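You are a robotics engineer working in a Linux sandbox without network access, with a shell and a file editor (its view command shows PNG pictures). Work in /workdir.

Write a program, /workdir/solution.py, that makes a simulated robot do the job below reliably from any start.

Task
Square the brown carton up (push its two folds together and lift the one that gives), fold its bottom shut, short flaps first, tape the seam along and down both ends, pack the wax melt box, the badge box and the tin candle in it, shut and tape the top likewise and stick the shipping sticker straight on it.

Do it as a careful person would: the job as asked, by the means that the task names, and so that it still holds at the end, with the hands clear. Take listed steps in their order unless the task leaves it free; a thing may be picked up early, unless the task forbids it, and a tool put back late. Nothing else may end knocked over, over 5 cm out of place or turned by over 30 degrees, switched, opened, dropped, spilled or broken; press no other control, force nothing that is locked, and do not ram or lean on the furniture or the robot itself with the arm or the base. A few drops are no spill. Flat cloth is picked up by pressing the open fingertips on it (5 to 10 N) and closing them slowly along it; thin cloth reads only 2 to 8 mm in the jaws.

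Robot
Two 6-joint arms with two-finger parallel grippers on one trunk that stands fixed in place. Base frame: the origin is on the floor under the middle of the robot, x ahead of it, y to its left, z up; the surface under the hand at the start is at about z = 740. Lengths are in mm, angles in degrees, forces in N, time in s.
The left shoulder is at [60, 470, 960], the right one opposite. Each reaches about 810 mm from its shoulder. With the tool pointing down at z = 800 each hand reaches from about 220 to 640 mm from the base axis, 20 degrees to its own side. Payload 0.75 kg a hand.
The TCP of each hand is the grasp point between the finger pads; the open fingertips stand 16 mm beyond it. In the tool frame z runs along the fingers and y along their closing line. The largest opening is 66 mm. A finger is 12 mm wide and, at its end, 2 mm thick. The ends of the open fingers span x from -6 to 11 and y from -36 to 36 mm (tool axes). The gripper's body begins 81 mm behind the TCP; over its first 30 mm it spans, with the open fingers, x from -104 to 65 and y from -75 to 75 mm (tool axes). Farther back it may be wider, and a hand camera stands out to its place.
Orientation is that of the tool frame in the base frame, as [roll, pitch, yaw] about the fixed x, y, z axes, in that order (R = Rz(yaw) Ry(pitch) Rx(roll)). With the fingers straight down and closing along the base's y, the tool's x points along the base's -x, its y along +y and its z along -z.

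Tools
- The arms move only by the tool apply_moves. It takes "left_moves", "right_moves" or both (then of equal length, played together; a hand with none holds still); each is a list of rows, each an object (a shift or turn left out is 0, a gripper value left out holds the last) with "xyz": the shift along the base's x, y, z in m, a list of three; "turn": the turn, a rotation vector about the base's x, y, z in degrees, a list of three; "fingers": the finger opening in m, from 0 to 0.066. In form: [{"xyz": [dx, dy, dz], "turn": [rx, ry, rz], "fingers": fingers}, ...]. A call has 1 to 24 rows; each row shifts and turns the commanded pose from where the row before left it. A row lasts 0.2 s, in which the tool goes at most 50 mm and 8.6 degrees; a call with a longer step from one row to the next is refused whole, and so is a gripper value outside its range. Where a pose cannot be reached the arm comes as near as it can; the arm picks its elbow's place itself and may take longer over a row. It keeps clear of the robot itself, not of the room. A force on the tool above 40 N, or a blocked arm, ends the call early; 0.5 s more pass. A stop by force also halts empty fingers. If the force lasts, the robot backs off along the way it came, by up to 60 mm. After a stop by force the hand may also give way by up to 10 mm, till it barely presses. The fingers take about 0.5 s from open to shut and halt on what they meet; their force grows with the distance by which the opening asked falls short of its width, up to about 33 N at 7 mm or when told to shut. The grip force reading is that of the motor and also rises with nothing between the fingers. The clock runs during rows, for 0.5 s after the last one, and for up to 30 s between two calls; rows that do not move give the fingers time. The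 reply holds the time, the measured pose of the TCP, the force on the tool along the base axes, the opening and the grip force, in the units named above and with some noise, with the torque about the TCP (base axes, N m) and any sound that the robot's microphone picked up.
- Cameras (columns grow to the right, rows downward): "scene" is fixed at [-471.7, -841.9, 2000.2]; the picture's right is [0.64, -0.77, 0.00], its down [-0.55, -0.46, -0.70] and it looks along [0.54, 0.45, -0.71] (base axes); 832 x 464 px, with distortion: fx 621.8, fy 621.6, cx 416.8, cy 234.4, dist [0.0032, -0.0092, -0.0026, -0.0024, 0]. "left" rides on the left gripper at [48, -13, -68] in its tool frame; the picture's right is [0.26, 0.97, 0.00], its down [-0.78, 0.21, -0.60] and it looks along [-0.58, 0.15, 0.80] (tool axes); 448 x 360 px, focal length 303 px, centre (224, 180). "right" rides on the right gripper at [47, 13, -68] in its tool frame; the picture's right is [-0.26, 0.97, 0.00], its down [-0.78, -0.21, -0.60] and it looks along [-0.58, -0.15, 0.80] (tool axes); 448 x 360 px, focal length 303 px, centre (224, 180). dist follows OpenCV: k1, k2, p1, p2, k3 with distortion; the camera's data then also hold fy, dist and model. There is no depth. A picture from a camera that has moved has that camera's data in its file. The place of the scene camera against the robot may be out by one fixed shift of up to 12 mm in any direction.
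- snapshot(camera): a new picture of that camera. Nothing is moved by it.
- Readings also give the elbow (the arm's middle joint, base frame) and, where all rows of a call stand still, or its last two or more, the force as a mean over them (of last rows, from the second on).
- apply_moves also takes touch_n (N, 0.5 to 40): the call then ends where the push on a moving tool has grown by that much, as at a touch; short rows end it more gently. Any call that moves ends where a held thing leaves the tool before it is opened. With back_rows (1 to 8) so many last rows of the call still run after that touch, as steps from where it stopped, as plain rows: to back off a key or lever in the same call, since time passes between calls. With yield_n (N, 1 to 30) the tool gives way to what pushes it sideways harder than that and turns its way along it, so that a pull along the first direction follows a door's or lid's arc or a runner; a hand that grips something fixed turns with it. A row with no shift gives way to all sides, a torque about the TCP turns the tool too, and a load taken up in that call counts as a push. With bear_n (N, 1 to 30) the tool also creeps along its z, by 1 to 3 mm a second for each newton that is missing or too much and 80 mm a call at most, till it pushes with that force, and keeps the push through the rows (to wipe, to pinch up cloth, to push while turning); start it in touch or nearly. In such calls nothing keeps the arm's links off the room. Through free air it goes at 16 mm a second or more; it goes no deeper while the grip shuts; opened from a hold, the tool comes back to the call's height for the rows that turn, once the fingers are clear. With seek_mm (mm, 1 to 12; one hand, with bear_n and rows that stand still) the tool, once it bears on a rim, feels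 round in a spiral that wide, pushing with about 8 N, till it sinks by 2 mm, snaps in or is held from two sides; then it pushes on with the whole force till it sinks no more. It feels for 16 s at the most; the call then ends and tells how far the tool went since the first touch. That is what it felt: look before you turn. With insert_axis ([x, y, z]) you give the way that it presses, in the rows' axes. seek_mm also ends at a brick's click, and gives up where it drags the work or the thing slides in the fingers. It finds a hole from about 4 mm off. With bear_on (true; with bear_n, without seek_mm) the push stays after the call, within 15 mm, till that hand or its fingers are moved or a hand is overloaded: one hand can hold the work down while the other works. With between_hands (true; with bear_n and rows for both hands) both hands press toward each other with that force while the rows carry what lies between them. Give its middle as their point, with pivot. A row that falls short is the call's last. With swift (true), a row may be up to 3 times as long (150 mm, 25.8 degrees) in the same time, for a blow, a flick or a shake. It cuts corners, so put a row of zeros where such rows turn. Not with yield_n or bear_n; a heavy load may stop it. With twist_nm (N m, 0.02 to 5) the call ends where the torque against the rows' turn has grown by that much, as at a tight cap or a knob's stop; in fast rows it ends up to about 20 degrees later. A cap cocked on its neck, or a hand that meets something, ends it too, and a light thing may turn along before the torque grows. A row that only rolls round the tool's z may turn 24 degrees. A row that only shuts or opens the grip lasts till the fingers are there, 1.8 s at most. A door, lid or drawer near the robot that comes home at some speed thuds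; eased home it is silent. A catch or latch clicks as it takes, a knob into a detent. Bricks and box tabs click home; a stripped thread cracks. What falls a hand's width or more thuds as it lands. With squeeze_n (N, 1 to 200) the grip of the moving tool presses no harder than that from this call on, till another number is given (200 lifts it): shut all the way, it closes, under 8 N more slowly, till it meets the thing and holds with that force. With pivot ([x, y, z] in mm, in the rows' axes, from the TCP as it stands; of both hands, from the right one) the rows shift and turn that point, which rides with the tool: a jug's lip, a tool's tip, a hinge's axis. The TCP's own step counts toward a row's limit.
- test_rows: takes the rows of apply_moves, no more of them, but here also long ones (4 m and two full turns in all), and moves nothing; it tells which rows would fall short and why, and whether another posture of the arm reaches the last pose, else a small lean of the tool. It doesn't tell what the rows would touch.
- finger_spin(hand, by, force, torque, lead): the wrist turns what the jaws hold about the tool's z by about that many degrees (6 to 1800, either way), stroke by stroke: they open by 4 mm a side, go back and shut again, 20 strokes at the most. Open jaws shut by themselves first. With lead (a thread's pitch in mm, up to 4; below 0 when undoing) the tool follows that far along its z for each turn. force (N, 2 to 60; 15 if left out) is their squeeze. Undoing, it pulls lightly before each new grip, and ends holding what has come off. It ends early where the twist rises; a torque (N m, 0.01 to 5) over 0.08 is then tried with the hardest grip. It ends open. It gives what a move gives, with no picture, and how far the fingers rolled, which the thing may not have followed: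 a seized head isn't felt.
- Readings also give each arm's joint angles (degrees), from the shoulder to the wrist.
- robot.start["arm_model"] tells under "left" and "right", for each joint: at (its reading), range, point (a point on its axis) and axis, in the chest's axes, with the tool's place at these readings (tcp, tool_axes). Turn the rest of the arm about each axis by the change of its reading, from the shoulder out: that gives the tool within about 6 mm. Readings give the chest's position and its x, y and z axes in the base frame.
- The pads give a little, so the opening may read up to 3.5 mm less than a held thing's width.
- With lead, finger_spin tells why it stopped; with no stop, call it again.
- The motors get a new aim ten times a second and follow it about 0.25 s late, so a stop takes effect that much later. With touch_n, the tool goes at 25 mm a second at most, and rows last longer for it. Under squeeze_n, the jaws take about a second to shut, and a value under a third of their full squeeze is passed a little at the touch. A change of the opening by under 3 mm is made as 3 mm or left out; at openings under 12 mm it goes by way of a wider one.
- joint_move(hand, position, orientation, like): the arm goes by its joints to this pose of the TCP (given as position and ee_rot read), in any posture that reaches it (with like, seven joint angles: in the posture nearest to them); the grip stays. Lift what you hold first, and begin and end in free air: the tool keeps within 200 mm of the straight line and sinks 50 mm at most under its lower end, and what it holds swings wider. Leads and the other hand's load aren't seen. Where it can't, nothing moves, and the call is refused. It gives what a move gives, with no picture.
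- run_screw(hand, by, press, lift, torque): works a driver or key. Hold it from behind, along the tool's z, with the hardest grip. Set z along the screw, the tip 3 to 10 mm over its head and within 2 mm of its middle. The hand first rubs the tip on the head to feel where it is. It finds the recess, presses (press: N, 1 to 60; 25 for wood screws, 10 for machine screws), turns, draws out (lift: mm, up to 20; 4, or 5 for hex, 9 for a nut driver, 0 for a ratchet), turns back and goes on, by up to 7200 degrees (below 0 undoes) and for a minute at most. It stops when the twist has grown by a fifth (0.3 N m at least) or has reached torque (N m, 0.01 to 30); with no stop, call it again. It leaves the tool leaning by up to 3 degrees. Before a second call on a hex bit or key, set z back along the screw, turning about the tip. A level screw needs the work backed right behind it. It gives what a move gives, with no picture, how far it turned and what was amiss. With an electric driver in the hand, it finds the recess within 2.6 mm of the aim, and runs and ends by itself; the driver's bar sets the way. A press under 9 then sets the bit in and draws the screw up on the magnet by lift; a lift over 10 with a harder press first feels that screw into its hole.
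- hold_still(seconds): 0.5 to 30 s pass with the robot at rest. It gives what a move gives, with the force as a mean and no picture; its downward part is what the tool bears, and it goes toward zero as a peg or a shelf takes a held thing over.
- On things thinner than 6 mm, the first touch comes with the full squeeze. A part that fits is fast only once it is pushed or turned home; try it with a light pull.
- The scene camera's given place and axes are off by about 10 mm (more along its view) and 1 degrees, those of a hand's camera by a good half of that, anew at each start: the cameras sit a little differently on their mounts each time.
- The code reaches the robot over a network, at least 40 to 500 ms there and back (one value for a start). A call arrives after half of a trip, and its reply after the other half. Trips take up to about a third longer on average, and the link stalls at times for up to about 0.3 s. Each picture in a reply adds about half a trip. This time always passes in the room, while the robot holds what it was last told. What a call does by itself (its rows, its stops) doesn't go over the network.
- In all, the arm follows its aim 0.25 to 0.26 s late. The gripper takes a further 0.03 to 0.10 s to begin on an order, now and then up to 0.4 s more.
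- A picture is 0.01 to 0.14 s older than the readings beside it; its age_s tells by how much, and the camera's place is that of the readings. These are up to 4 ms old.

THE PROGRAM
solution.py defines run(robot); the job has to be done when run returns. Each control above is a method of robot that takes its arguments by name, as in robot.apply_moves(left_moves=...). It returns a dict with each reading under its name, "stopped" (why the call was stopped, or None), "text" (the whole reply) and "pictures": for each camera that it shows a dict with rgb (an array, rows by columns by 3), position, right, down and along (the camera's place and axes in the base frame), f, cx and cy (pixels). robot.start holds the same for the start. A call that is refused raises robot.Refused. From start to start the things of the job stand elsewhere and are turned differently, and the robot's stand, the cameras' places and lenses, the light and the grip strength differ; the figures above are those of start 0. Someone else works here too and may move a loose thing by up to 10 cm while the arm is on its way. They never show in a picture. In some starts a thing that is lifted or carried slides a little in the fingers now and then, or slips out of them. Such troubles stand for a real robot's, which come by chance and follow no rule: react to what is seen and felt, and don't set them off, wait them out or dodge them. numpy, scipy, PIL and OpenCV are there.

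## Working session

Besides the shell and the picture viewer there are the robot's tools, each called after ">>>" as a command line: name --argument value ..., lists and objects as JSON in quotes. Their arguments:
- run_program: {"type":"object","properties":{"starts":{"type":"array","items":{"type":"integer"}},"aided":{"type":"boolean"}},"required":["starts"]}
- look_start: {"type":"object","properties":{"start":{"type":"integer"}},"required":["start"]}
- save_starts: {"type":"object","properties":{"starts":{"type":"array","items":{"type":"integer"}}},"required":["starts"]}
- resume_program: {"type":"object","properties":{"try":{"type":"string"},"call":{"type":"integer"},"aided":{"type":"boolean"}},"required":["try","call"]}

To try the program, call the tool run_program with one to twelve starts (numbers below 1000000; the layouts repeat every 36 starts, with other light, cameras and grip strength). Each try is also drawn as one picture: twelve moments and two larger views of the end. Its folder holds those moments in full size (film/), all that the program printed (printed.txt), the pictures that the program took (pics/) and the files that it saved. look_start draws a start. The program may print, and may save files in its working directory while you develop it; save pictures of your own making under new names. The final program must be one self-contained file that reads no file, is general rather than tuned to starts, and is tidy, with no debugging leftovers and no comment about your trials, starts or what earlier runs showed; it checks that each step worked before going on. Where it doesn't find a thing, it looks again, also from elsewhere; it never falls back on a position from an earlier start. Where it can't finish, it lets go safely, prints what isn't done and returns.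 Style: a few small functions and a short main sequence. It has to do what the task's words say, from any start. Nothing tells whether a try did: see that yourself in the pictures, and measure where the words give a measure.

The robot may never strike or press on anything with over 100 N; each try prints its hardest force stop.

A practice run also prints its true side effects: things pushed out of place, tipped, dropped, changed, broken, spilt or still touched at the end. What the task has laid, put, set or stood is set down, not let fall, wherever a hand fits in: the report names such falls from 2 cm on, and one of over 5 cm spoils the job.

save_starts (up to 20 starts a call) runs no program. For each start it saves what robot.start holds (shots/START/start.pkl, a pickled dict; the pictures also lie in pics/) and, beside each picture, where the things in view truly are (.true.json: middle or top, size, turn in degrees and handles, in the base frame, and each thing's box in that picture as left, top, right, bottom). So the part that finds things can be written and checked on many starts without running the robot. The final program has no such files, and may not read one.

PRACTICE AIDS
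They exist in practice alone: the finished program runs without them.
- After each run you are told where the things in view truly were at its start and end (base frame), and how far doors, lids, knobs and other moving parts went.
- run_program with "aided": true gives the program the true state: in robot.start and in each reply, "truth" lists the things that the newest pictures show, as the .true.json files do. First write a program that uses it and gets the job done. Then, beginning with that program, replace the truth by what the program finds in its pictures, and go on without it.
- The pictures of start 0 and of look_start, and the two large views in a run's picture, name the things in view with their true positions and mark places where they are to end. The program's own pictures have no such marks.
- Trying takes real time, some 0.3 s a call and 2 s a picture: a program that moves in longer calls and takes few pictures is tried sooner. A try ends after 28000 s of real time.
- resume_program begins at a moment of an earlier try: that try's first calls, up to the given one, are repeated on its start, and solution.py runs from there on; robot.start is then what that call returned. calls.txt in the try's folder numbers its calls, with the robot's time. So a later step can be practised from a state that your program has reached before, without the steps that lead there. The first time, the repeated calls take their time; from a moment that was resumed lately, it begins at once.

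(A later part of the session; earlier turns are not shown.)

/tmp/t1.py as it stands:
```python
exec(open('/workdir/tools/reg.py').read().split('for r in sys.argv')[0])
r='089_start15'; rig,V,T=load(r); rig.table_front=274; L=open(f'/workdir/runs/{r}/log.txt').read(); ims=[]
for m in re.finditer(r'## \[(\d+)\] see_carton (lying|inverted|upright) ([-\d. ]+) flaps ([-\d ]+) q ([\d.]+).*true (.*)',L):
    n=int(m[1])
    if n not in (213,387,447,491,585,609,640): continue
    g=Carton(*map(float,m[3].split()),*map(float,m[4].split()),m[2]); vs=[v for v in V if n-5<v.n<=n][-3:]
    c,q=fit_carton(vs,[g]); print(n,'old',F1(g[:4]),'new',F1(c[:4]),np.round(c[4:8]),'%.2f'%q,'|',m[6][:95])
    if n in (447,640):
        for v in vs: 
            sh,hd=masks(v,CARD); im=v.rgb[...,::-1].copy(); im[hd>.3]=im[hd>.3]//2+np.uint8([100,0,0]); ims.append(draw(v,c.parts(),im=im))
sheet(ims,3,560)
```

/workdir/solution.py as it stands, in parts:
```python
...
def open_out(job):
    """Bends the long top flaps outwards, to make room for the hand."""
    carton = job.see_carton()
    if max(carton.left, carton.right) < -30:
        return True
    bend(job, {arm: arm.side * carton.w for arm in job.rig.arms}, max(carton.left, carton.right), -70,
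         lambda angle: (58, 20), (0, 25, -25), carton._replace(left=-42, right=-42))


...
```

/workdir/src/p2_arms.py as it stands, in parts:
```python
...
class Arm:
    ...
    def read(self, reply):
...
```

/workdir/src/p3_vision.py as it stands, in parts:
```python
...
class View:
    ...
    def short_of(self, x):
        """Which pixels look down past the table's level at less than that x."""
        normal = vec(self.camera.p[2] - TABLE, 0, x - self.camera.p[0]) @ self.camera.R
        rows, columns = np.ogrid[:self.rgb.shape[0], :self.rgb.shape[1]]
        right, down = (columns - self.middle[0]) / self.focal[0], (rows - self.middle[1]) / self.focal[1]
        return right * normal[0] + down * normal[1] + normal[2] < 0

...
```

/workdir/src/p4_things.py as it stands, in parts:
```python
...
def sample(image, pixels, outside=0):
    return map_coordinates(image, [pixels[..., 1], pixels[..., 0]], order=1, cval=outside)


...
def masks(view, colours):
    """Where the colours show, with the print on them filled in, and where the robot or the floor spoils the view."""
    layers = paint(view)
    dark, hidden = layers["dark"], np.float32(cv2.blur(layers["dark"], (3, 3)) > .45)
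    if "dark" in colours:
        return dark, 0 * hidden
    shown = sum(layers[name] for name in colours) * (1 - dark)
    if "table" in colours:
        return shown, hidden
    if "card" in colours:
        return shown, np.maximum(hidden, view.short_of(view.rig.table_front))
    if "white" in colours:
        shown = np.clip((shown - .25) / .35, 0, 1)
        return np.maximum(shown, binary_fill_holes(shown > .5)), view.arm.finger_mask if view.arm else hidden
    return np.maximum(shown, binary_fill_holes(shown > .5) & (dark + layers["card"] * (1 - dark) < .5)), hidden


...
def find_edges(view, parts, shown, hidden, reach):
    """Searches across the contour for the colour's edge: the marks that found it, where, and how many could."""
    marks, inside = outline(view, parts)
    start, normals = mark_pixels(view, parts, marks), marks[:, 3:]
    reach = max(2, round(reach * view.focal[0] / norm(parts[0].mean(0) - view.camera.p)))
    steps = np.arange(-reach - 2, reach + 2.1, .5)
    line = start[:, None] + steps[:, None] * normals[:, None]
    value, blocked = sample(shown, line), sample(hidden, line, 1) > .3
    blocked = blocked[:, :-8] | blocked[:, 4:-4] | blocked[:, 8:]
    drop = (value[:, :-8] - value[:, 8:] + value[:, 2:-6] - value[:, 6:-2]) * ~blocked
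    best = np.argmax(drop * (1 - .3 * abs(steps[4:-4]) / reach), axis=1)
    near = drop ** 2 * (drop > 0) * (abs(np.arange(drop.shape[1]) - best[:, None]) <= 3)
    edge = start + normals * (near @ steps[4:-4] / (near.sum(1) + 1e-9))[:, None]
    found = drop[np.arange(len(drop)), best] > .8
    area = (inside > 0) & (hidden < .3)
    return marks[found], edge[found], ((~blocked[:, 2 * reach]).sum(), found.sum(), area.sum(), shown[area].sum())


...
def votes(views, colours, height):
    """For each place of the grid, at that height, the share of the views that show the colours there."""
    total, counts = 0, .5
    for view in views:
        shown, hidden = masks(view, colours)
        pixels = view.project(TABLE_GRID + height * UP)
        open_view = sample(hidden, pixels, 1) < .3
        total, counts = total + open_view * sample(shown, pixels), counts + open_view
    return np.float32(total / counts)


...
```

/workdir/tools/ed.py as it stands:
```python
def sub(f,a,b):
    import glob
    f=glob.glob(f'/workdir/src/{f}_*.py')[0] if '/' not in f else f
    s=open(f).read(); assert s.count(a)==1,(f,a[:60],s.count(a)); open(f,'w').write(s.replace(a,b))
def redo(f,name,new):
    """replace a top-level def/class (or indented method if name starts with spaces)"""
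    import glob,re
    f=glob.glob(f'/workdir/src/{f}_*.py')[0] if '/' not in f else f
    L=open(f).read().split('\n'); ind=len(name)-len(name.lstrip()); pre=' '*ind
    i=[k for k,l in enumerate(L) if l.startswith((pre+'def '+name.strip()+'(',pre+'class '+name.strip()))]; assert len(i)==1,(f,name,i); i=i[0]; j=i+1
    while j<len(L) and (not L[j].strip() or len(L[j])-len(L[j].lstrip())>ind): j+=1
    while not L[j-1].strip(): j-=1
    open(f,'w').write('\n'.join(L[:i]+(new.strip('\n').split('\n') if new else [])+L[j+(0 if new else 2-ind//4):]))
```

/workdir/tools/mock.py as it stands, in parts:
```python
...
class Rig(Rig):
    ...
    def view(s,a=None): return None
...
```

View /workdir/view/a.png

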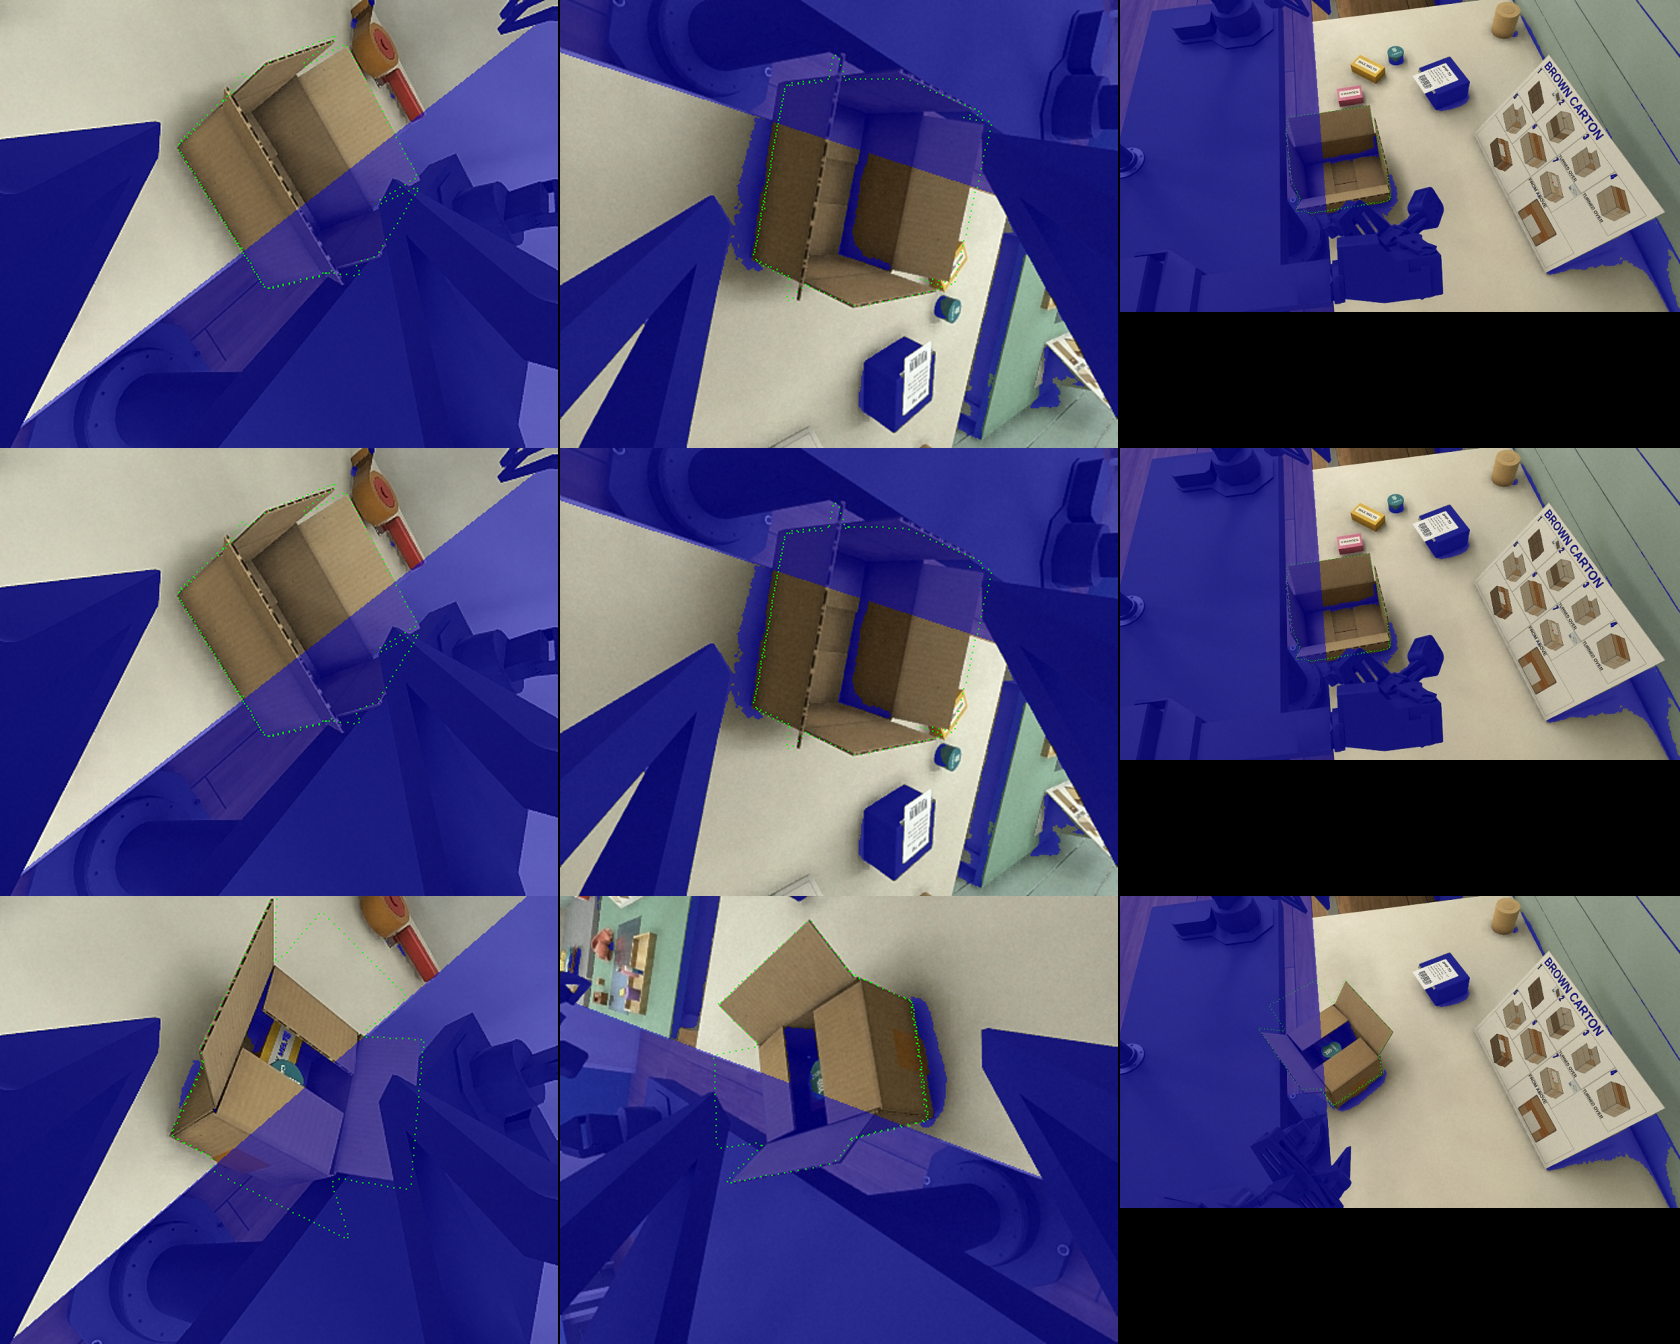

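```bash
cd /workdir; python3 - <<'EOF'
exec(open('/workdir/tools/ed.py').read())
sub('p4','''    if "card" in colours:
        return shown, np.maximum(hidden, view.short_of(view.rig.table_front))
''','''    if "card" in colours:  # the floor may be as brown: an edge against it is of use, but is not missed
        return shown, np.maximum(hidden, .2 * view.short_of(view.rig.table_front))
''')
sub('p4','''    area = (inside > 0) & (hidden < .3)
    return marks[found], edge[found], ((~blocked[:, 2 * reach]).sum(), found.sum(), area.sum(), shown[area].sum())
''','''    could = ~blocked[:, 2 * reach] & (found | (sample(hidden, start) < .1))
    area = (inside > 0) & (hidden < .3)
    return marks[found], edge[found], (could.sum(), found.sum(), area.sum(), shown[area].sum())
''')
sub('p4','open_view = sample(hidden, pixels, 1) < .3','open_view = sample(hidden, pixels, 1) < .1')
EOF
sed -i 's/g=Carton(\*map(float,m\[3\].split()),\*map(float,m\[4\].split()),m\[2\]);/g=Carton(*map(float,m[3].split()),*map(float,m[4].split()),m[2]); g=g._replace(far=88,near=88) if n==640 else g;/' /tmp/t1.py; python3 /tmp/t1.py;  python3 tools/reg.py 089_start15 | grep -v 'see [78]'
```

```text
213 old 340.9 -119.9 -63.3 88.6 new 340.9 -119.9 -63.3 88.7 [-2. 88.  0. 88.] 0.86 | 340.0 -121.2 866.3 az -62.0 uz 0.00 vz -1.00 th 90 ft=1 fb=0 rt=0 rb=89 bb=-2 lt=0 lb=87
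387 old 330.2 -111.7 2.7 92.6 new 330.2 -111.7 2.7 92.6 [-52.   2. -26.   3.] 0.78 | 329.0 -112.6 792.3 az -177.4 uz -0.00 vz 1.00 th 88 ft=-41 fb=90 rt=0 bt=-38 bb=90 lt=0 lb=90
447 old 327.9 -105.6 0.2 94.1 new 328.2 -105.3 0.2 94.4 [-49.   2. -24.   4.] 0.67 | 327.3 -108.0 792.2 az -179.1 uz -0.00 vz 1.00 th 87 ft=-41 fb=90 rt=0 bt=-38 bb=90 lt=0
447 old 326.9 -105.8 0.2 93.5 new 328.1 -105.4 0.2 94.3 [-50.   2. -24.   4.] 0.68 | 327.3 -108.0 792.2 az -179.1 uz -0.00 vz 1.00 th 87 ft=-41 fb=90 rt=0 bt=-38 bb=90 lt=0
491 old 312.6 -59.1 -61.8 92.8 new 312.7 -59.0 -61.8 92.9 [-51.   8. -37.   4.] 0.87 | 311.0 -57.5 792.2 az 117.8 uz 0.00 vz 1.00 th 87 ft=-41 rt=0 rb=90 bt=-38 bb=90 lt=0
585 old 313.8 -59.2 -62.5 94.6 new 312.8 -57.5 -62.3 93.2 [-50.   7. -38.   5.] 0.81 | 311.0 -57.5 792.2 az 117.8 uz 0.00 vz 1.00 th 87 ft=-41 rt=0 rb=90 bt=-38 bb=90 lt=0
609 old 312.9 -57.5 -61.9 93.0 new 312.7 -57.2 -61.9 92.7 [-52.   7. -38.   5.] 0.81 | 311.0 -57.5 792.2 az 117.8 uz 0.00 vz 1.00 th 87 ft=-41 rt=0 rb=90 bt=-38 bb=90 lt=0
640 old 315.1 -60.2 -62.2 95.9 new 310.8 -52.7 -62.2 88.8 [-39.  88. -37.  88.] 0.72 | 311.5 -57.0 792.3 az 118.1 uz -0.00 vz 1.00 th 87 ft=-41 rt=84 rb=90 bt=-38 bb=90 lt=86 lb=90
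089_start15 ['wax 3', 'bad 4', 'tin 3', 'tap 3', 'sti 2'] 451.6 -179.0 -66.8 0.87 | 449.3 -179.0 746.2 az -66.8 
   check 393 3 upr q 0.52 ->0.52 d 4.8 -2.3
   check 415 3 upr q 0.43 ->0.52 d 6.3 -1.8
   check 434 2 upr q 0.51 ->0.60 d 3.3 -3.7
   see 447 upr q 0.51 ->0.67 d 0.5 -0.0
   see 447 upr q 0.54 ->0.68 d 1.2 -0.0
   check 456 2 upr q 0.50 ->0.67 d 2.8 -3.5
   see 655 upr q 0.14 ->0.72 d 47.3 -0.0
   see 660 upr q 0.18 ->0.35 d 7.7 -4.1
   see 695 upr q 0.49 ->0.68 d 0.2 -0.1
   see 695 upr q 0.48 ->0.68 d 0.3 -0.2
```

```bash
cd /workdir; python3 - <<'EOF'
exec(open('/workdir/tools/ed.py').read())
sub('p8b','max(carton.left, carton.right) < -30','max(carton.left, carton.right) < -19')
EOF
tools/bd; python3 -m pyflakes solution.py 2>/dev/null | head
```

```text
(no output)
```

>>> run_program --starts '[24,3,8,15,34,17,0]' --aided true

```text
start 24: the program ran to its end; ended at 1172 s after 617 calls; force stops 1, the hardest at 53 N; side effects: none; picture: runs/090_start24/film.png
truly, at the start (base frame, mm): brown carton middle [446.0, -269.0, 742.0], turned -83.0 degrees; wax melt box middle [330.0, -53.0, 756.0], turned 80.0 degrees; brown carton inside top [402.0, -275.0, 818.0], turned -83.0 degrees; badge box middle [289.0, 175.0, 754.0], turned 50.0 degrees; tin candle middle [234.0, 43.0, 758.0], turned 156.0 degrees; shipping sticker middle [387.0, 119.0, 815.0], turned -96.0 degrees; label feeder middle [413.0, 117.0, 777.0], turned -96.0 degrees; brown carton left bottom flap middle [358.0, -250.0, 748.0], turned to 0.0 degrees (shut 90.0, open 0.0); brown carton front bottom flap middle [358.0, -280.0, 742.0], turned to 0.0 degrees (shut 90.0, open 0.0); brown carton left wall middle [442.0, -239.0, 748.0], turned to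 2.0 degrees (shut 90.0, open 0.0); brown carton back bottom flap middle [376.0, -429.0, 751.0], turned to 0.0 degrees (shut 90.0, open 0.0); brown carton left top flap middle [527.0, -229.0, 748.0], turned to 0.0 degrees (shut 90.0, open 0.0); brown carton back wall middle [464.0, -418.0, 751.0], turned to 178.0 degrees (shut 90.0, open 0.0); brown carton front top flap middle [534.0, -258.0, 742.0], turned to 0.0 degrees (shut 90.0, open 0.0); brown carton right bottom flap middle [384.0, -458.0, 744.0], turned to -0.0 degrees (shut 90.0, open 0.0); brown carton right wall middle [468.0, -448.0, 744.0], turned to 2.0 degrees (shut 90.0, open 0.0)
truly, at the end (base frame, mm): brown carton middle [336.0, -263.0, 848.0], turned 100.0 degrees; wax melt box middle [445.0, 284.0, 756.0], turned 135.0 degrees; badge box middle [266.0, 183.0, 754.0], turned 179.0 degrees; tin candle middle [335.0, 255.0, 758.0], turned 71.0 degrees; shipping sticker middle [387.0, 119.0, 815.0], turned -96.0 degrees; brown carton left wall middle [324.0, -192.0, 955.0], turned to 87.4 degrees (shut 90.0, open 0.0); brown carton left top flap middle [240.0, -207.0, 954.0], turned to 1.6 degrees (shut 90.0, open 0.0); brown carton front top flap middle [249.0, -279.0, 848.0], turned to 0.3 degrees (shut 90.0, open 0.0); brown carton front bottom flap middle [380.0, -217.0, 850.0], turned to 90.0 degrees (shut 90.0, open 0.0); label feeder middle [413.0, 117.0, 777.0], turned -96.0 degrees; brown carton back wall middle [309.0, -112.0, 849.0], turned to 92.6 degrees (shut 90.0, open 0.0); brown carton back top flap middle [222.0, -129.0, 849.0], turned to 1.1 degrees (shut 90.0, open 0.0); red tape gun middle [421.0, -647.0, 769.0], turned 6.0 degrees; brown carton right top flap middle [238.0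, -198.0, 743.0], turned to 1.2 degrees (shut 90.0, open 0.0); leaflet middle [737.0, -277.0, 873.0], turned -78.0 degrees
truly, parts that move: brown carton left bottom flap turns from 90 (shut) to 0 (open) degrees: 0 at the start, 0 to 144.2 on the way, 89.9 at the end; brown carton front bottom flap turns from 90 (shut) to 0 (open) degrees: 0 at the start, 0 to 90.2 on the way, 90 at the end; brown carton left wall turns from 90 (shut) to 0 (open) degrees: 2 at the start, 2 to 135 on the way, 87.4 at the end; brown carton back bottom flap turns from 90 (shut) to 0 (open) degrees: 0 at the start, -8.2 to 90.3 on the way, 90.2 at the end; brown carton left top flap turns from 90 (shut) to 0 (open) degrees: 0 at the start, 0 to 2.9 on the way, 1.6 at the end; brown carton back wall turns from 90 (shut) to 0 (open) degrees: 178 at the start, 45 to 178 on the way, 92.6 at the end; brown carton front top flap turns from 90 (shut) to 0 (open) degrees: 0 at the start, -1.9 to 1.5 on the way, 0.3 at the end; brown carton right bottom flap turns from 90 (shut) to 0 (open) degrees: -0 at the start, -0 to 146.7 on the way, 89.9 at the end
FAILED flare

start 3: the program ran to its end; ended at 1265 s after 727 calls; force stops 0; side effects: none; picture: runs/090_start3/film.png
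truly, at the start (base frame, mm): brown carton middle [343.0, -178.0, 742.0], turned -91.0 degrees; wax melt box middle [413.0, -15.0, 756.0], turned -174.0 degrees; brown carton inside top [299.0, -178.0, 818.0], turned -91.0 degrees; badge box middle [245.0, 126.0, 754.0], turned 93.0 degrees; tin candle middle [282.0, -3.0, 758.0], turned -97.0 degrees; shipping sticker middle [327.0, 218.0, 815.0], turned -94.0 degrees; label feeder middle [353.0, 216.0, 777.0], turned -94.0 degrees; brown carton left wall middle [344.0, -148.0, 748.0], turned to 2.0 degrees (shut 90.0, open 0.0); brown carton left top flap middle [429.0, -149.0, 748.0], turned to 0.0 degrees (shut 90.0, open 0.0); brown carton front top flap middle [432.0, -179.0, 742.0], turned to 0.0 degrees (shut 90.0, open 0.0); brown carton back wall middle [342.0, -328.0, 751.0], turned to 178.0 degrees (shut 90.0, open 0.0); brown carton left bottom flap middle [259.0, -147.0, 748.0], turned to 0.0 degrees (shut 90.0, open 0.0); brown carton front bottom flap middle [254.0, -177.0, 742.0], turned to 0.0 degrees (shut 90.0, open 0.0); brown carton back top flap middle [431.0, -329.0, 751.0], turned to 0.0 degrees (shut 90.0, open 0.0); brown carton back bottom flap middle [253.0, -327.0, 751.0], turned to 0.0 degrees (shut 90.0, open 0.0); leaflet middle [637.0, -120.0, 873.0], turned -100.0 degrees
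truly, at the end (base frame, mm): brown carton middle [373.0, -185.0, 792.0], turned 177.0 degrees; shipping sticker middle [393.0, -77.0, 845.0], turned -93.0 degrees; red tape gun middle [471.0, -559.0, 769.0], turned -7.0 degrees; label feeder middle [353.0, 216.0, 777.0], turned -94.0 degrees; brown carton back top flap middle [376.0, -69.0, 843.0], turned to 90.3 degrees (shut 90.0, open 0.0); brown carton back wall middle [378.0, -31.0, 792.0], turned to 91.7 degrees (shut 90.0, open 0.0); brown carton front top flap middle [376.0, -147.0, 843.0], turned to 90.2 degrees (shut 90.0, open 0.0); brown carton right top flap middle [307.0, -103.0, 839.0], turned to 90.0 degrees (shut 90.0, open 0.0); brown carton left top flap middle [444.0, -113.0, 839.0], turned to 90.0 degrees (shut 90.0, open 0.0); brown carton right wall middle [269.0, -102.0, 792.0], turned to 88.3 degrees (shut 90.0, open 0.0); brown carton left wall middle [482.0, -114.0, 792.0], turned to 88.3 degrees (shut 90.0, open 0.0)
truly, parts that move: brown carton left wall turns from 90 (shut) to 0 (open) degrees: 2 at the start, 2 to 135 on the way, 88.3 at the end; brown carton left top flap turns from 90 (shut) to 0 (open) degrees: 0 at the start, 0 to 140.7 on the way, 90 at the end; brown carton front top flap turns from 90 (shut) to 0 (open) degrees: 0 at the start, -69.4 to 90.3 on the way, 90.2 at the end; brown carton back wall turns from 90 (shut) to 0 (open) degrees: 178 at the start, 45 to 178 on the way, 91.7 at the end; brown carton left bottom flap turns from 90 (shut) to 0 (open) degrees: 0 at the start, 0 to 144.8 on the way, 89.7 at the end; brown carton front bottom flap turns from 90 (shut) to 0 (open) degrees: 0 at the start, -0.9 to 90.3 on the way, 90 at the end; brown carton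 back top flap turns from 90 (shut) to 0 (open) degrees: 0 at the start, -68.3 to 90.3 on the way, 90.3 at the end; brown carton back bottom flap turns from 90 (shut) to 0 (open) degrees: 0 at the start, -7.5 to 90.3 on the way, 90 at the end

start 8: the program ran to its end; ended at 1304 s after 771 calls; force stops 0; side effects: none; picture: runs/090_start8/film.png
truly, at the start (base frame, mm): brown carton middle [281.0, -245.0, 742.0], turned -84.0 degrees; wax melt box middle [231.0, -18.0, 756.0], turned -91.0 degrees; brown carton inside top [237.0, -250.0, 818.0], turned -84.0 degrees; badge box middle [350.0, 1.0, 754.0], turned -128.0 degrees; tin candle middle [363.0, 108.0, 758.0], turned -67.0 degrees; shipping sticker middle [471.0, -11.0, 815.0], turned -96.0 degrees; brown carton back wall middle [298.0, -394.0, 751.0], turned to 178.0 degrees (shut 90.0, open 0.0); brown carton back top flap middle [386.0, -385.0, 751.0], turned to 0.0 degrees (shut 90.0, open 0.0); label feeder middle [497.0, -14.0, 777.0], turned -96.0 degrees; brown carton back bottom flap middle [210.0, -404.0, 751.0], turned to 0.0 degrees (shut 90.0, open 0.0); red tape gun middle [334.0, -598.0, 769.0], turned 23.0 degrees; brown carton front top flap middle [370.0, -236.0, 742.0], turned to 0.0 degrees (shut 90.0, open 0.0); brown carton left wall middle [278.0, -215.0, 748.0], turned to 2.0 degrees (shut 90.0, open 0.0); brown carton front bottom flap middle [193.0, -255.0, 742.0], turned to 0.0 degrees (shut 90.0, open 0.0); brown carton left top flap middle [363.0, -206.0, 748.0], turned to 0.0 degrees (shut 90.0, open 0.0); brown carton left bottom flap middle [194.0, -225.0, 748.0], turned to 0.0 degrees (shut 90.0, open 0.0)
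truly, at the end (base frame, mm): brown carton middle [356.0, -228.0, 792.0], turned 174.0 degrees; shipping sticker middle [378.0, -121.0, 845.0], turned -96.0 degrees; red tape gun middle [337.0, -598.0, 769.0], turned 23.0 degrees; brown carton front top flap middle [360.0, -190.0, 843.0], turned to 90.2 degrees (shut 90.0, open 0.0); brown carton back top flap middle [365.0, -112.0, 843.0], turned to 90.3 degrees (shut 90.0, open 0.0); brown carton back wall middle [369.0, -74.0, 792.0], turned to 91.3 degrees (shut 90.0, open 0.0); label feeder middle [496.0, -14.0, 777.0], turned -96.0 degrees; brown carton left top flap middle [431.0, -159.0, 839.0], turned to 90.0 degrees (shut 90.0, open 0.0); brown carton right top flap middle [294.0, -143.0, 839.0], turned to 90.0 degrees (shut 90.0, open 0.0); leaflet middle [685.0, -359.0, 873.0], turned -100.0 degrees; brown carton left wall middle [469.0, -162.0, 792.0], turned to 88.7 degrees (shut 90.0, open 0.0); brown carton right wall middle [256.0, -140.0, 792.0], turned to 88.7 degrees (shut 90.0, open 0.0)
truly, parts that move: brown carton back wall turns from 90 (shut) to 0 (open) degrees: 178 at the start, 45 to 178 on the way, 91.3 at the end; brown carton back top flap turns from 90 (shut) to 0 (open) degrees: 0 at the start, -68.3 to 90.3 on the way, 90.3 at the end; brown carton back bottom flap turns from 90 (shut) to 0 (open) degrees: 0 at the start, -12 to 90.3 on the way, 90 at the end; brown carton front top flap turns from 90 (shut) to 0 (open) degrees: 0 at the start, -69.1 to 90.3 on the way, 90.2 at the end; brown carton left wall turns from 90 (shut) to 0 (open) degrees: 2 at the start, 2 to 135 on the way, 88.7 at the end; brown carton front bottom flap turns from 90 (shut) to 0 (open) degrees: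 0 at the start, -3.7 to 90.3 on the way, 90 at the end; brown carton left top flap turns from 90 (shut) to 0 (open) degrees: 0 at the start, 0 to 139.8 on the way, 90 at the end; brown carton left bottom flap turns from 90 (shut) to 0 (open) degrees: 0 at the start, 0 to 144.9 on the way, 89.7 at the end

start 15: the program ran to its end; ended at 498 s after 259 calls; force stops 1, the hardest at 40 N; side effects: none; picture: runs/090_start15/film.png
truly, at the start (base frame, mm): brown carton middle [420.0, -110.0, 742.0], turned -67.0 degrees; wax melt box middle [483.0, 145.0, 756.0], turned -74.0 degrees; brown carton inside top [379.0, -128.0, 818.0], turned -67.0 degrees; badge box middle [383.0, 142.0, 754.0], turned -103.0 degrees; tin candle middle [537.0, 324.0, 758.0], turned 15.0 degrees; shipping sticker middle [630.0, 154.0, 815.0], turned -74.0 degrees; brown carton left bottom flap middle [330.0, -116.0, 748.0], turned to 0.0 degrees (shut 90.0, open 0.0); brown carton left wall middle [408.0, -82.0, 748.0], turned to 2.0 degrees (shut 90.0, open 0.0); brown carton front bottom flap middle [338.0, -145.0, 742.0], turned to 0.0 degrees (shut 90.0, open 0.0); brown carton left top flap middle [486.0, -49.0, 748.0], turned to 0.0 degrees (shut 90.0, open 0.0); brown carton front top flap middle [501.0, -75.0, 742.0], turned to 0.0 degrees (shut 90.0, open 0.0); brown carton back bottom flap middle [397.0, -283.0, 751.0], turned to 0.0 degrees (shut 90.0, open 0.0); brown carton back wall middle [479.0, -248.0, 751.0], turned to 178.0 degrees (shut 90.0, open 0.0); brown carton right bottom flap middle [413.0, -309.0, 744.0], turned to -0.0 degrees (shut 90.0, open 0.0); brown carton right wall middle [491.0, -276.0, 744.0], turned to 2.0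 degrees (shut 90.0, open 0.0); brown carton back top flap middle [560.0, -213.0, 751.0], turned to 0.0 degrees (shut 90.0, open 0.0)
truly, at the end (base frame, mm): wax melt box middle [436.0, 286.0, 756.0], turned -44.0 degrees; badge box middle [367.0, 184.0, 754.0], turned 1.0 degrees; tin candle middle [537.0, 324.0, 758.0], turned 15.0 degrees; shipping sticker middle [630.0, 154.0, 815.0], turned -74.0 degrees; brown carton back wall middle [370.0, -258.0, 892.0], turned to 102.3 degrees (shut 90.0, open 0.0); brown carton back bottom flap middle [281.0, -261.0, 892.0], turned to 0.0 degrees (shut 90.0, open 0.0); brown carton back top flap middle [459.0, -256.0, 892.0], turned to 0.0 degrees (shut 90.0, open 0.0); brown carton right wall middle [372.0, -349.0, 817.0], turned to 77.7 degrees (shut 90.0, open 0.0); brown carton right bottom flap middle [287.0, -351.0, 816.0], turned to -0.0 degrees (shut 90.0, open 0.0); brown carton right top flap middle [457.0, -347.0, 816.0], turned to -0.0 degrees (shut 90.0, open 0.0); brown carton left wall middle [367.0, -136.0, 817.0], turned to 77.7 degrees (shut 90.0, open 0.0); brown carton left bottom flap middle [282.0, -138.0, 817.0], turned to 0.0 degrees (shut 90.0, open 0.0); brown carton front bottom flap middle [280.0, -229.0, 742.0], turned to 0.1 degrees (shut 90.0, open 0.0); brown carton left top flap middle [451.0, -133.0, 817.0], turned to 0.0 degrees (shut 90.0, open 0.0); brown carton front top flap middle [458.0, -224.0, 742.0], turned to 0.9 degrees (shut 90.0, open 0.0); red tape gun middle [425.0, -644.0, 769.0], turned 6.0 degrees
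truly, parts that move: brown carton left bottom flap turns from 90 (shut) to 0 (open) degrees: 0 at the start, 0 to 0 on the way, 0 at the end; brown carton left wall turns from 90 (shut) to 0 (open) degrees: 2 at the start, 2 to 135 on the way, 77.7 at the end; brown carton front bottom flap turns from 90 (shut) to 0 (open) degrees: 0 at the start, 0 to 0.1 on the way, 0.1 at the end; brown carton left top flap turns from 90 (shut) to 0 (open) degrees: 0 at the start, 0 to 0 on the way, 0 at the end; brown carton front top flap turns from 90 (shut) to 0 (open) degrees: 0 at the start, 0 to 0.9 on the way, 0.9 at the end; brown carton back bottom flap turns from 90 (shut) to 0 (open) degrees: 0 at the start, 0 to 0 on the way, 0 at the end; brown carton back wall turns from 90 (shut) to 0 (open) degrees: 178 at the start, 45 to 178 on the way, 102.3 at the end; brown carton right bottom flap turns from 90 (shut) to 0 (open) degrees: -0 at the start, -0 to -0 on the way, -0 at the end
FAILED erect

start 34: the program ran to its end; ended at 1190 s after 773 calls; force stops 0; side effects: none; picture: runs/090_start34/film.png
truly, at the start (base frame, mm): wax melt box middle [346.0, 175.0, 756.0], turned -127.0 degrees; brown carton inside top [371.0, -219.0, 818.0], turned -76.0 degrees; badge box middle [502.0, 0.0, 754.0], turned -100.0 degrees; tin candle middle [406.0, 11.0, 758.0], turned -114.0 degrees; shipping sticker middle [613.0, 97.0, 815.0], turned -113.0 degrees; brown carton left bottom flap middle [325.0, -200.0, 748.0], turned to 0.0 degrees (shut 90.0, open 0.0); brown carton left wall middle [407.0, -179.0, 748.0], turned to 2.0 degrees (shut 90.0, open 0.0); brown carton front bottom flap middle [328.0, -230.0, 742.0], turned to 0.0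 degrees (shut 90.0, open 0.0); brown carton left top flap middle [490.0, -159.0, 748.0], turned to 0.0 degrees (shut 90.0, open 0.0); brown carton front top flap middle [501.0, -187.0, 742.0], turned to 0.0 degrees (shut 90.0, open 0.0); brown carton back bottom flap middle [364.0, -375.0, 751.0], turned to 0.0 degrees (shut 90.0, open 0.0); brown carton back wall middle [450.0, -354.0, 751.0], turned to 178.0 degrees (shut 90.0, open 0.0); brown carton right bottom flap middle [375.0, -404.0, 744.0], turned to -0.0 degrees (shut 90.0, open 0.0); brown carton right wall middle [458.0, -384.0, 744.0], turned to 2.0 degrees (shut 90.0, open 0.0); brown carton back top flap middle [537.0, -333.0, 751.0], turned to 0.0 degrees (shut 90.0, open 0.0); brown carton right top flap middle [540.0, -363.0, 744.0], turned to -0.0 degrees (shut 90.0, open 0.0)
truly, at the end (base frame, mm): brown carton middle [369.0, -187.0, 866.0], turned -3.0 degrees; wax melt box middle [346.0, 175.0, 756.0], turned -127.0 degrees; brown carton inside top [372.0, -111.0, 911.0], turned -3.0 degrees; tin candle middle [440.0, 259.0, 758.0], turned 26.0 degrees; shipping sticker middle [613.0, 97.0, 815.0], turned -113.0 degrees; brown carton front bottom flap middle [370.0, -149.0, 917.0], turned to 90.1 degrees (shut 90.0, open 0.0); brown carton back wall middle [382.0, -34.0, 866.0], turned to 92.6 degrees (shut 90.0, open 0.0); brown carton left bottom flap middle [307.0, -109.0, 913.0], turned to 90.0 degrees (shut 90.0, open 0.0); brown carton back bottom flap middle [381.0, -72.0, 917.0], turned to 90.3 degrees (shut 90.0, open 0.0); brown carton front top flap middle [369.0, -186.0, 778.0], turned to 1.7 degrees (shut 90.0, open 0.0); brown carton left wall middle [269.0, -106.0, 866.0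], turned to 87.4 degrees (shut 90.0, open 0.0); red tape gun middle [444.0, -655.0, 769.0], turned 4.0 degrees; brown carton left top flap middle [270.0, -106.0, 782.0], turned to 1.5 degrees (shut 90.0, open 0.0); brown carton right top flap middle [482.0, -116.0, 782.0], turned to -0.0 degrees (shut 90.0, open 0.0); label feeder middle [637.0, 87.0, 777.0], turned -113.0 degrees
truly, parts that move: brown carton left bottom flap turns from 90 (shut) to 0 (open) degrees: 0 at the start, 0 to 145 on the way, 90 at the end; brown carton left wall turns from 90 (shut) to 0 (open) degrees: 2 at the start, 2 to 135 on the way, 87.4 at the end; brown carton front bottom flap turns from 90 (shut) to 0 (open) degrees: 0 at the start, -0.1 to 90.3 on the way, 90.1 at the end; brown carton left top flap turns from 90 (shut) to 0 (open) degrees: 0 at the start, 0 to 2.4 on the way, 1.5 at the end; brown carton front top flap turns from 90 (shut) to 0 (open) degrees: 0 at the start, -1.3 to 4.1 on the way, 1.7 at the end; brown carton back bottom flap turns from 90 (shut) to 0 (open) degrees: 0 at the start, -7.5 to 90.3 on the way, 90.3 at the end; brown carton back wall turns from 90 (shut) to 0 (open) degrees: 178 at the start, 45 to 178 on the way, 92.6 at the end; brown carton right bottom flap turns from 90 (shut) to 0 (open) degrees: -0 at the start, -0 to 146.2 on the way, 90 at the end
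FAILED tape_bottom

start 17: the program ran to its end; ended at 1291 s after 734 calls; force stops 0; side effects: none; picture: runs/090_start17/film.png
truly, at the start (base frame, mm): brown carton middle [350.0, -59.0, 742.0], turned -89.0 degrees; wax melt box middle [482.0, 98.0, 756.0], turned 12.0 degrees; brown carton inside top [306.0, -60.0, 818.0], turned -89.0 degrees; badge box middle [339.0, 321.0, 754.0], turned -117.0 degrees; tin candle middle [313.0, 113.0, 758.0], turned 107.0 degrees; shipping sticker middle [454.0, 290.0, 815.0], turned -90.0 degrees; brown carton left bottom flap middle [265.0, -31.0, 748.0], turned to 0.0 degrees (shut 90.0, open 0.0); brown carton left wall middle [350.0, -29.0, 748.0], turned to 2.0 degrees (shut 90.0, open 0.0); brown carton front bottom flap middle [262.0, -61.0, 742.0], turned to 0.0 degrees (shut 90.0, open 0.0); label feeder middle [480.0, 290.0, 777.0], turned -90.0 degrees; brown carton left top flap middle [435.0, -27.0, 748.0], turned to 0.0 degrees (shut 90.0, open 0.0); brown carton back bottom flap middle [265.0, -211.0, 751.0], turned to 0.0 degrees (shut 90.0, open 0.0); brown carton front top flap middle [439.0, -57.0, 742.0], turned to 0.0 degrees (shut 90.0, open 0.0); brown carton back wall middle [354.0, -209.0, 751.0], turned to 178.0 degrees (shut 90.0, open 0.0); brown carton back top flap middle [443.0, -207.0, 751.0], turned to 0.0 degrees (shut 90.0, open 0.0)
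truly, at the end (base frame, mm): brown carton middle [362.0, -221.0, 792.0], turned 176.0 degrees; shipping sticker middle [388.0, -122.0, 845.0], turned -96.0 degrees; red tape gun middle [387.0, -415.0, 769.0], turned 9.0 degrees; brown carton front top flap middle [365.0, -183.0, 843.0], turned to 90.2 degrees (shut 90.0, open 0.0); brown carton left top flap middle [434.0, -150.0, 839.0], turned to 90.0 degrees (shut 90.0, open 0.0); brown carton right top flap middle [297.0, -139.0, 839.0], turned to 90.0 degrees (shut 90.0, open 0.0); label feeder middle [480.0, 290.0, 777.0], turned -90.0 degrees; brown carton back top flap middle [367.0, -106.0, 843.0], turned to 90.3 degrees (shut 90.0, open 0.0); brown carton left wall middle [472.0, -151.0, 792.0], turned to 88.7 degrees (shut 90.0, open 0.0); brown carton right wall middle [259.0, -137.0, 792.0], turned to 88.7 degrees (shut 90.0, open 0.0); brown carton back wall middle [369.0, -68.0, 792.0], turned to 91.3 degrees (shut 90.0, open 0.0)
truly, parts that move: brown carton left bottom flap turns from 90 (shut) to 0 (open) degrees: 0 at the start, 0 to 144.6 on the way, 89.7 at the end; brown carton left wall turns from 90 (shut) to 0 (open) degrees: 2 at the start, 2 to 135 on the way, 88.7 at the end; brown carton front bottom flap turns from 90 (shut) to 0 (open) degrees: 0 at the start, 0 to 90.3 on the way, 90 at the end; brown carton left top flap turns from 90 (shut) to 0 (open) degrees: 0 at the start, 0 to 139.4 on the way, 90 at the end; brown carton back bottom flap turns from 90 (shut) to 0 (open) degrees: 0 at the start, -6.3 to 90.3 on the way, 90 at the end; brown carton front top flap turns from 90 (shut) to 0 (open) degrees: 0 at the start, -70 to 90.3 on the way, 90.2 at the end; brown carton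 back wall turns from 90 (shut) to 0 (open) degrees: 178 at the start, 45 to 178 on the way, 91.3 at the end; brown carton back top flap turns from 90 (shut) to 0 (open) degrees: 0 at the start, -67.4 to 90.3 on the way, 90.3 at the end

start 0: the program ran to its end; ended at 284 s after 191 calls; force stops 0; side effects: none; picture: runs/090_start0/film.png
truly, at the start (base frame, mm): brown carton middle [358.0, -149.0, 742.0], turned -79.0 degrees; wax melt box middle [340.0, 203.0, 756.0], turned -85.0 degrees; brown carton inside top [314.0, -157.0, 818.0], turned -79.0 degrees; badge box middle [248.0, 177.0, 754.0], turned 1.0 degrees; tin candle middle [279.0, 95.0, 758.0], turned -152.0 degrees; shipping sticker middle [473.0, 146.0, 815.0], turned -103.0 degrees; brown carton left wall middle [352.0, -119.0, 748.0], turned to 2.0 degrees (shut 90.0, open 0.0); brown carton back wall middle [386.0, -296.0, 751.0], turned to 178.0 degrees (shut 90.0, open 0.0); brown carton front top flap middle [445.0, -131.0, 742.0], turned to 0.0 degrees (shut 90.0, open 0.0); brown carton left top flap middle [435.0, -103.0, 748.0], turned to 0.0 degrees (shut 90.0, open 0.0); brown carton front bottom flap middle [270.0, -166.0, 742.0], turned to 0.0 degrees (shut 90.0, open 0.0); brown carton left bottom flap middle [268.0, -135.0, 748.0], turned to 0.0 degrees (shut 90.0, open 0.0); brown carton back top flap middle [474.0, -279.0, 751.0], turned to 0.0 degrees (shut 90.0, open 0.0); brown carton back bottom flap middle [299.0, -313.0, 751.0], turned to 0.0 degrees (shut 90.0, open 0.0); label feeder middle [498.0, 141.0, 777.0], turned -103.0 degrees; red tape gun middle [506.0, -491.0, 769.0], turned -8.0 degrees
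truly, at the end (base frame, mm): brown carton middle [329.0, -340.0, 742.0], turned -94.0 degrees; wax melt box middle [340.0, 203.0, 756.0], turned -85.0 degrees; badge box middle [248.0, 177.0, 754.0], turned 1.0 degrees; tin candle middle [265.0, 286.0, 758.0], turned -33.0 degrees; shipping sticker middle [473.0, 146.0, 815.0], turned -103.0 degrees; brown carton back wall middle [326.0, -378.0, 891.0], turned to 104.6 degrees (shut 90.0, open 0.0); brown carton back top flap middle [414.0, -384.0, 890.0], turned to 0.3 degrees (shut 90.0, open 0.0); brown carton back bottom flap middle [237.0, -372.0, 891.0], turned to 0.2 degrees (shut 90.0, open 0.0); brown carton right top flap middle [404.0, -472.0, 816.0], turned to -0.0 degrees (shut 90.0, open 0.0); brown carton right wall middle [320.0, -466.0, 816.0], turned to 75.4 degrees (shut 90.0, open 0.0); brown carton right bottom flap middle [235.0, -460.0, 816.0], turned to 0.0 degrees (shut 90.0, open 0.0); brown carton left top flap middle [420.0, -259.0, 817.0], turned to 0.0 degrees (shut 90.0, open 0.0); brown carton left wall middle [335.0, -253.0, 817.0], turned to 75.4 degrees (shut 90.0, open 0.0); brown carton left bottom flap middle [250.0, -247.0, 817.0], turned to -0.0 degrees (shut 90.0, open 0.0); brown carton front top flap middle [417.0, -347.0, 742.0], turned to 1.1 degrees (shut 90.0, open 0.0); label feeder middle [498.0, 141.0, 777.0], turned -103.0 degrees
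truly, parts that move: brown carton left wall turns from 90 (shut) to 0 (open) degrees: 2 at the start, 2 to 134.6 on the way, 75.4 at the end; brown carton back wall turns from 90 (shut) to 0 (open) degrees: 178 at the start, 45.4 to 178 on the way, 104.6 at the end; brown carton front top flap turns from 90 (shut) to 0 (open) degrees: 0 at the start, 0 to 1.2 on the way, 1.1 at the end; brown carton left top flap turns from 90 (shut) to 0 (open) degrees: 0 at the start, 0 to 0 on the way, 0 at the end; brown carton front bottom flap turns from 90 (shut) to 0 (open) degrees: 0 at the start, 0 to 1.3 on the way, 1.2 at the end; brown carton left bottom flap turns from 90 (shut) to 0 (open) degrees: 0 at the start, 0 to 0 on the way, -0 at the end; brown carton back top flap turns from 90 (shut) to 0 (open) degrees: 0 at the start, 0 to 0.3 on the way, 0.3 at the end; brown carton back bottom flap turns from 90 (shut) to 0 (open) degrees: 0 at the start, 0 to 0.2 on the way, 0.2 at the end
FAILED erect
```

```bash
cd /workdir; for s in 24 3 8 15 34 17 0; do echo "--- $s"; grep -E '^==== (end|FAILED)|TROUBLE|EXCEPTION' runs/090_start$s/log.txt | cut -c1-110 | uniq -c; done
```

```text
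--- 24
      1   ## TROUBLE a move was stopped: stopped in row 3 (left hand): the held thing left the tool; the commanded pos
      1   ## TROUBLE a move was stopped: stopped in row 5 (left hand): the held thing left the tool; the commanded pos
      1   ## TROUBLE a move was stopped: stopped in row 6 (right hand): the force on the tool passed its limit at 53 N
      1   ## TROUBLE the carton has been moved
      1   ## TROUBLE a place is out of reach
      1   ## TROUBLE the carton has been moved
      1   ## TROUBLE a place is out of reach
      3   ## TROUBLE the carton has been moved
      1 ==== FAILED Traceback (most recent call last):
--- 3
      1 ==== end call 727 real 3185 sim 1264.1
--- 8
      1 ==== end call 769 real 3345 sim 1303.8
--- 15
      2   ## TROUBLE a move was stopped: stopped in row 7 (left hand): the force on the tool passed its limit at 40 N 
      1 ==== FAILED Traceback (most recent call last):
--- 34
      1   ## TROUBLE a move was stopped: stopped in row 6 (right hand): the held thing left the tool; the commanded po
      4   ## TROUBLE the tape did not stick to the far end
      1 ==== FAILED Traceback (most recent call last):
--- 17
      1 ==== end call 734 real 3412 sim 1290.4
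--- 0
      5   ## TROUBLE the left arm cannot follow its path
      1 ==== FAILED Traceback (most recent call last):
```

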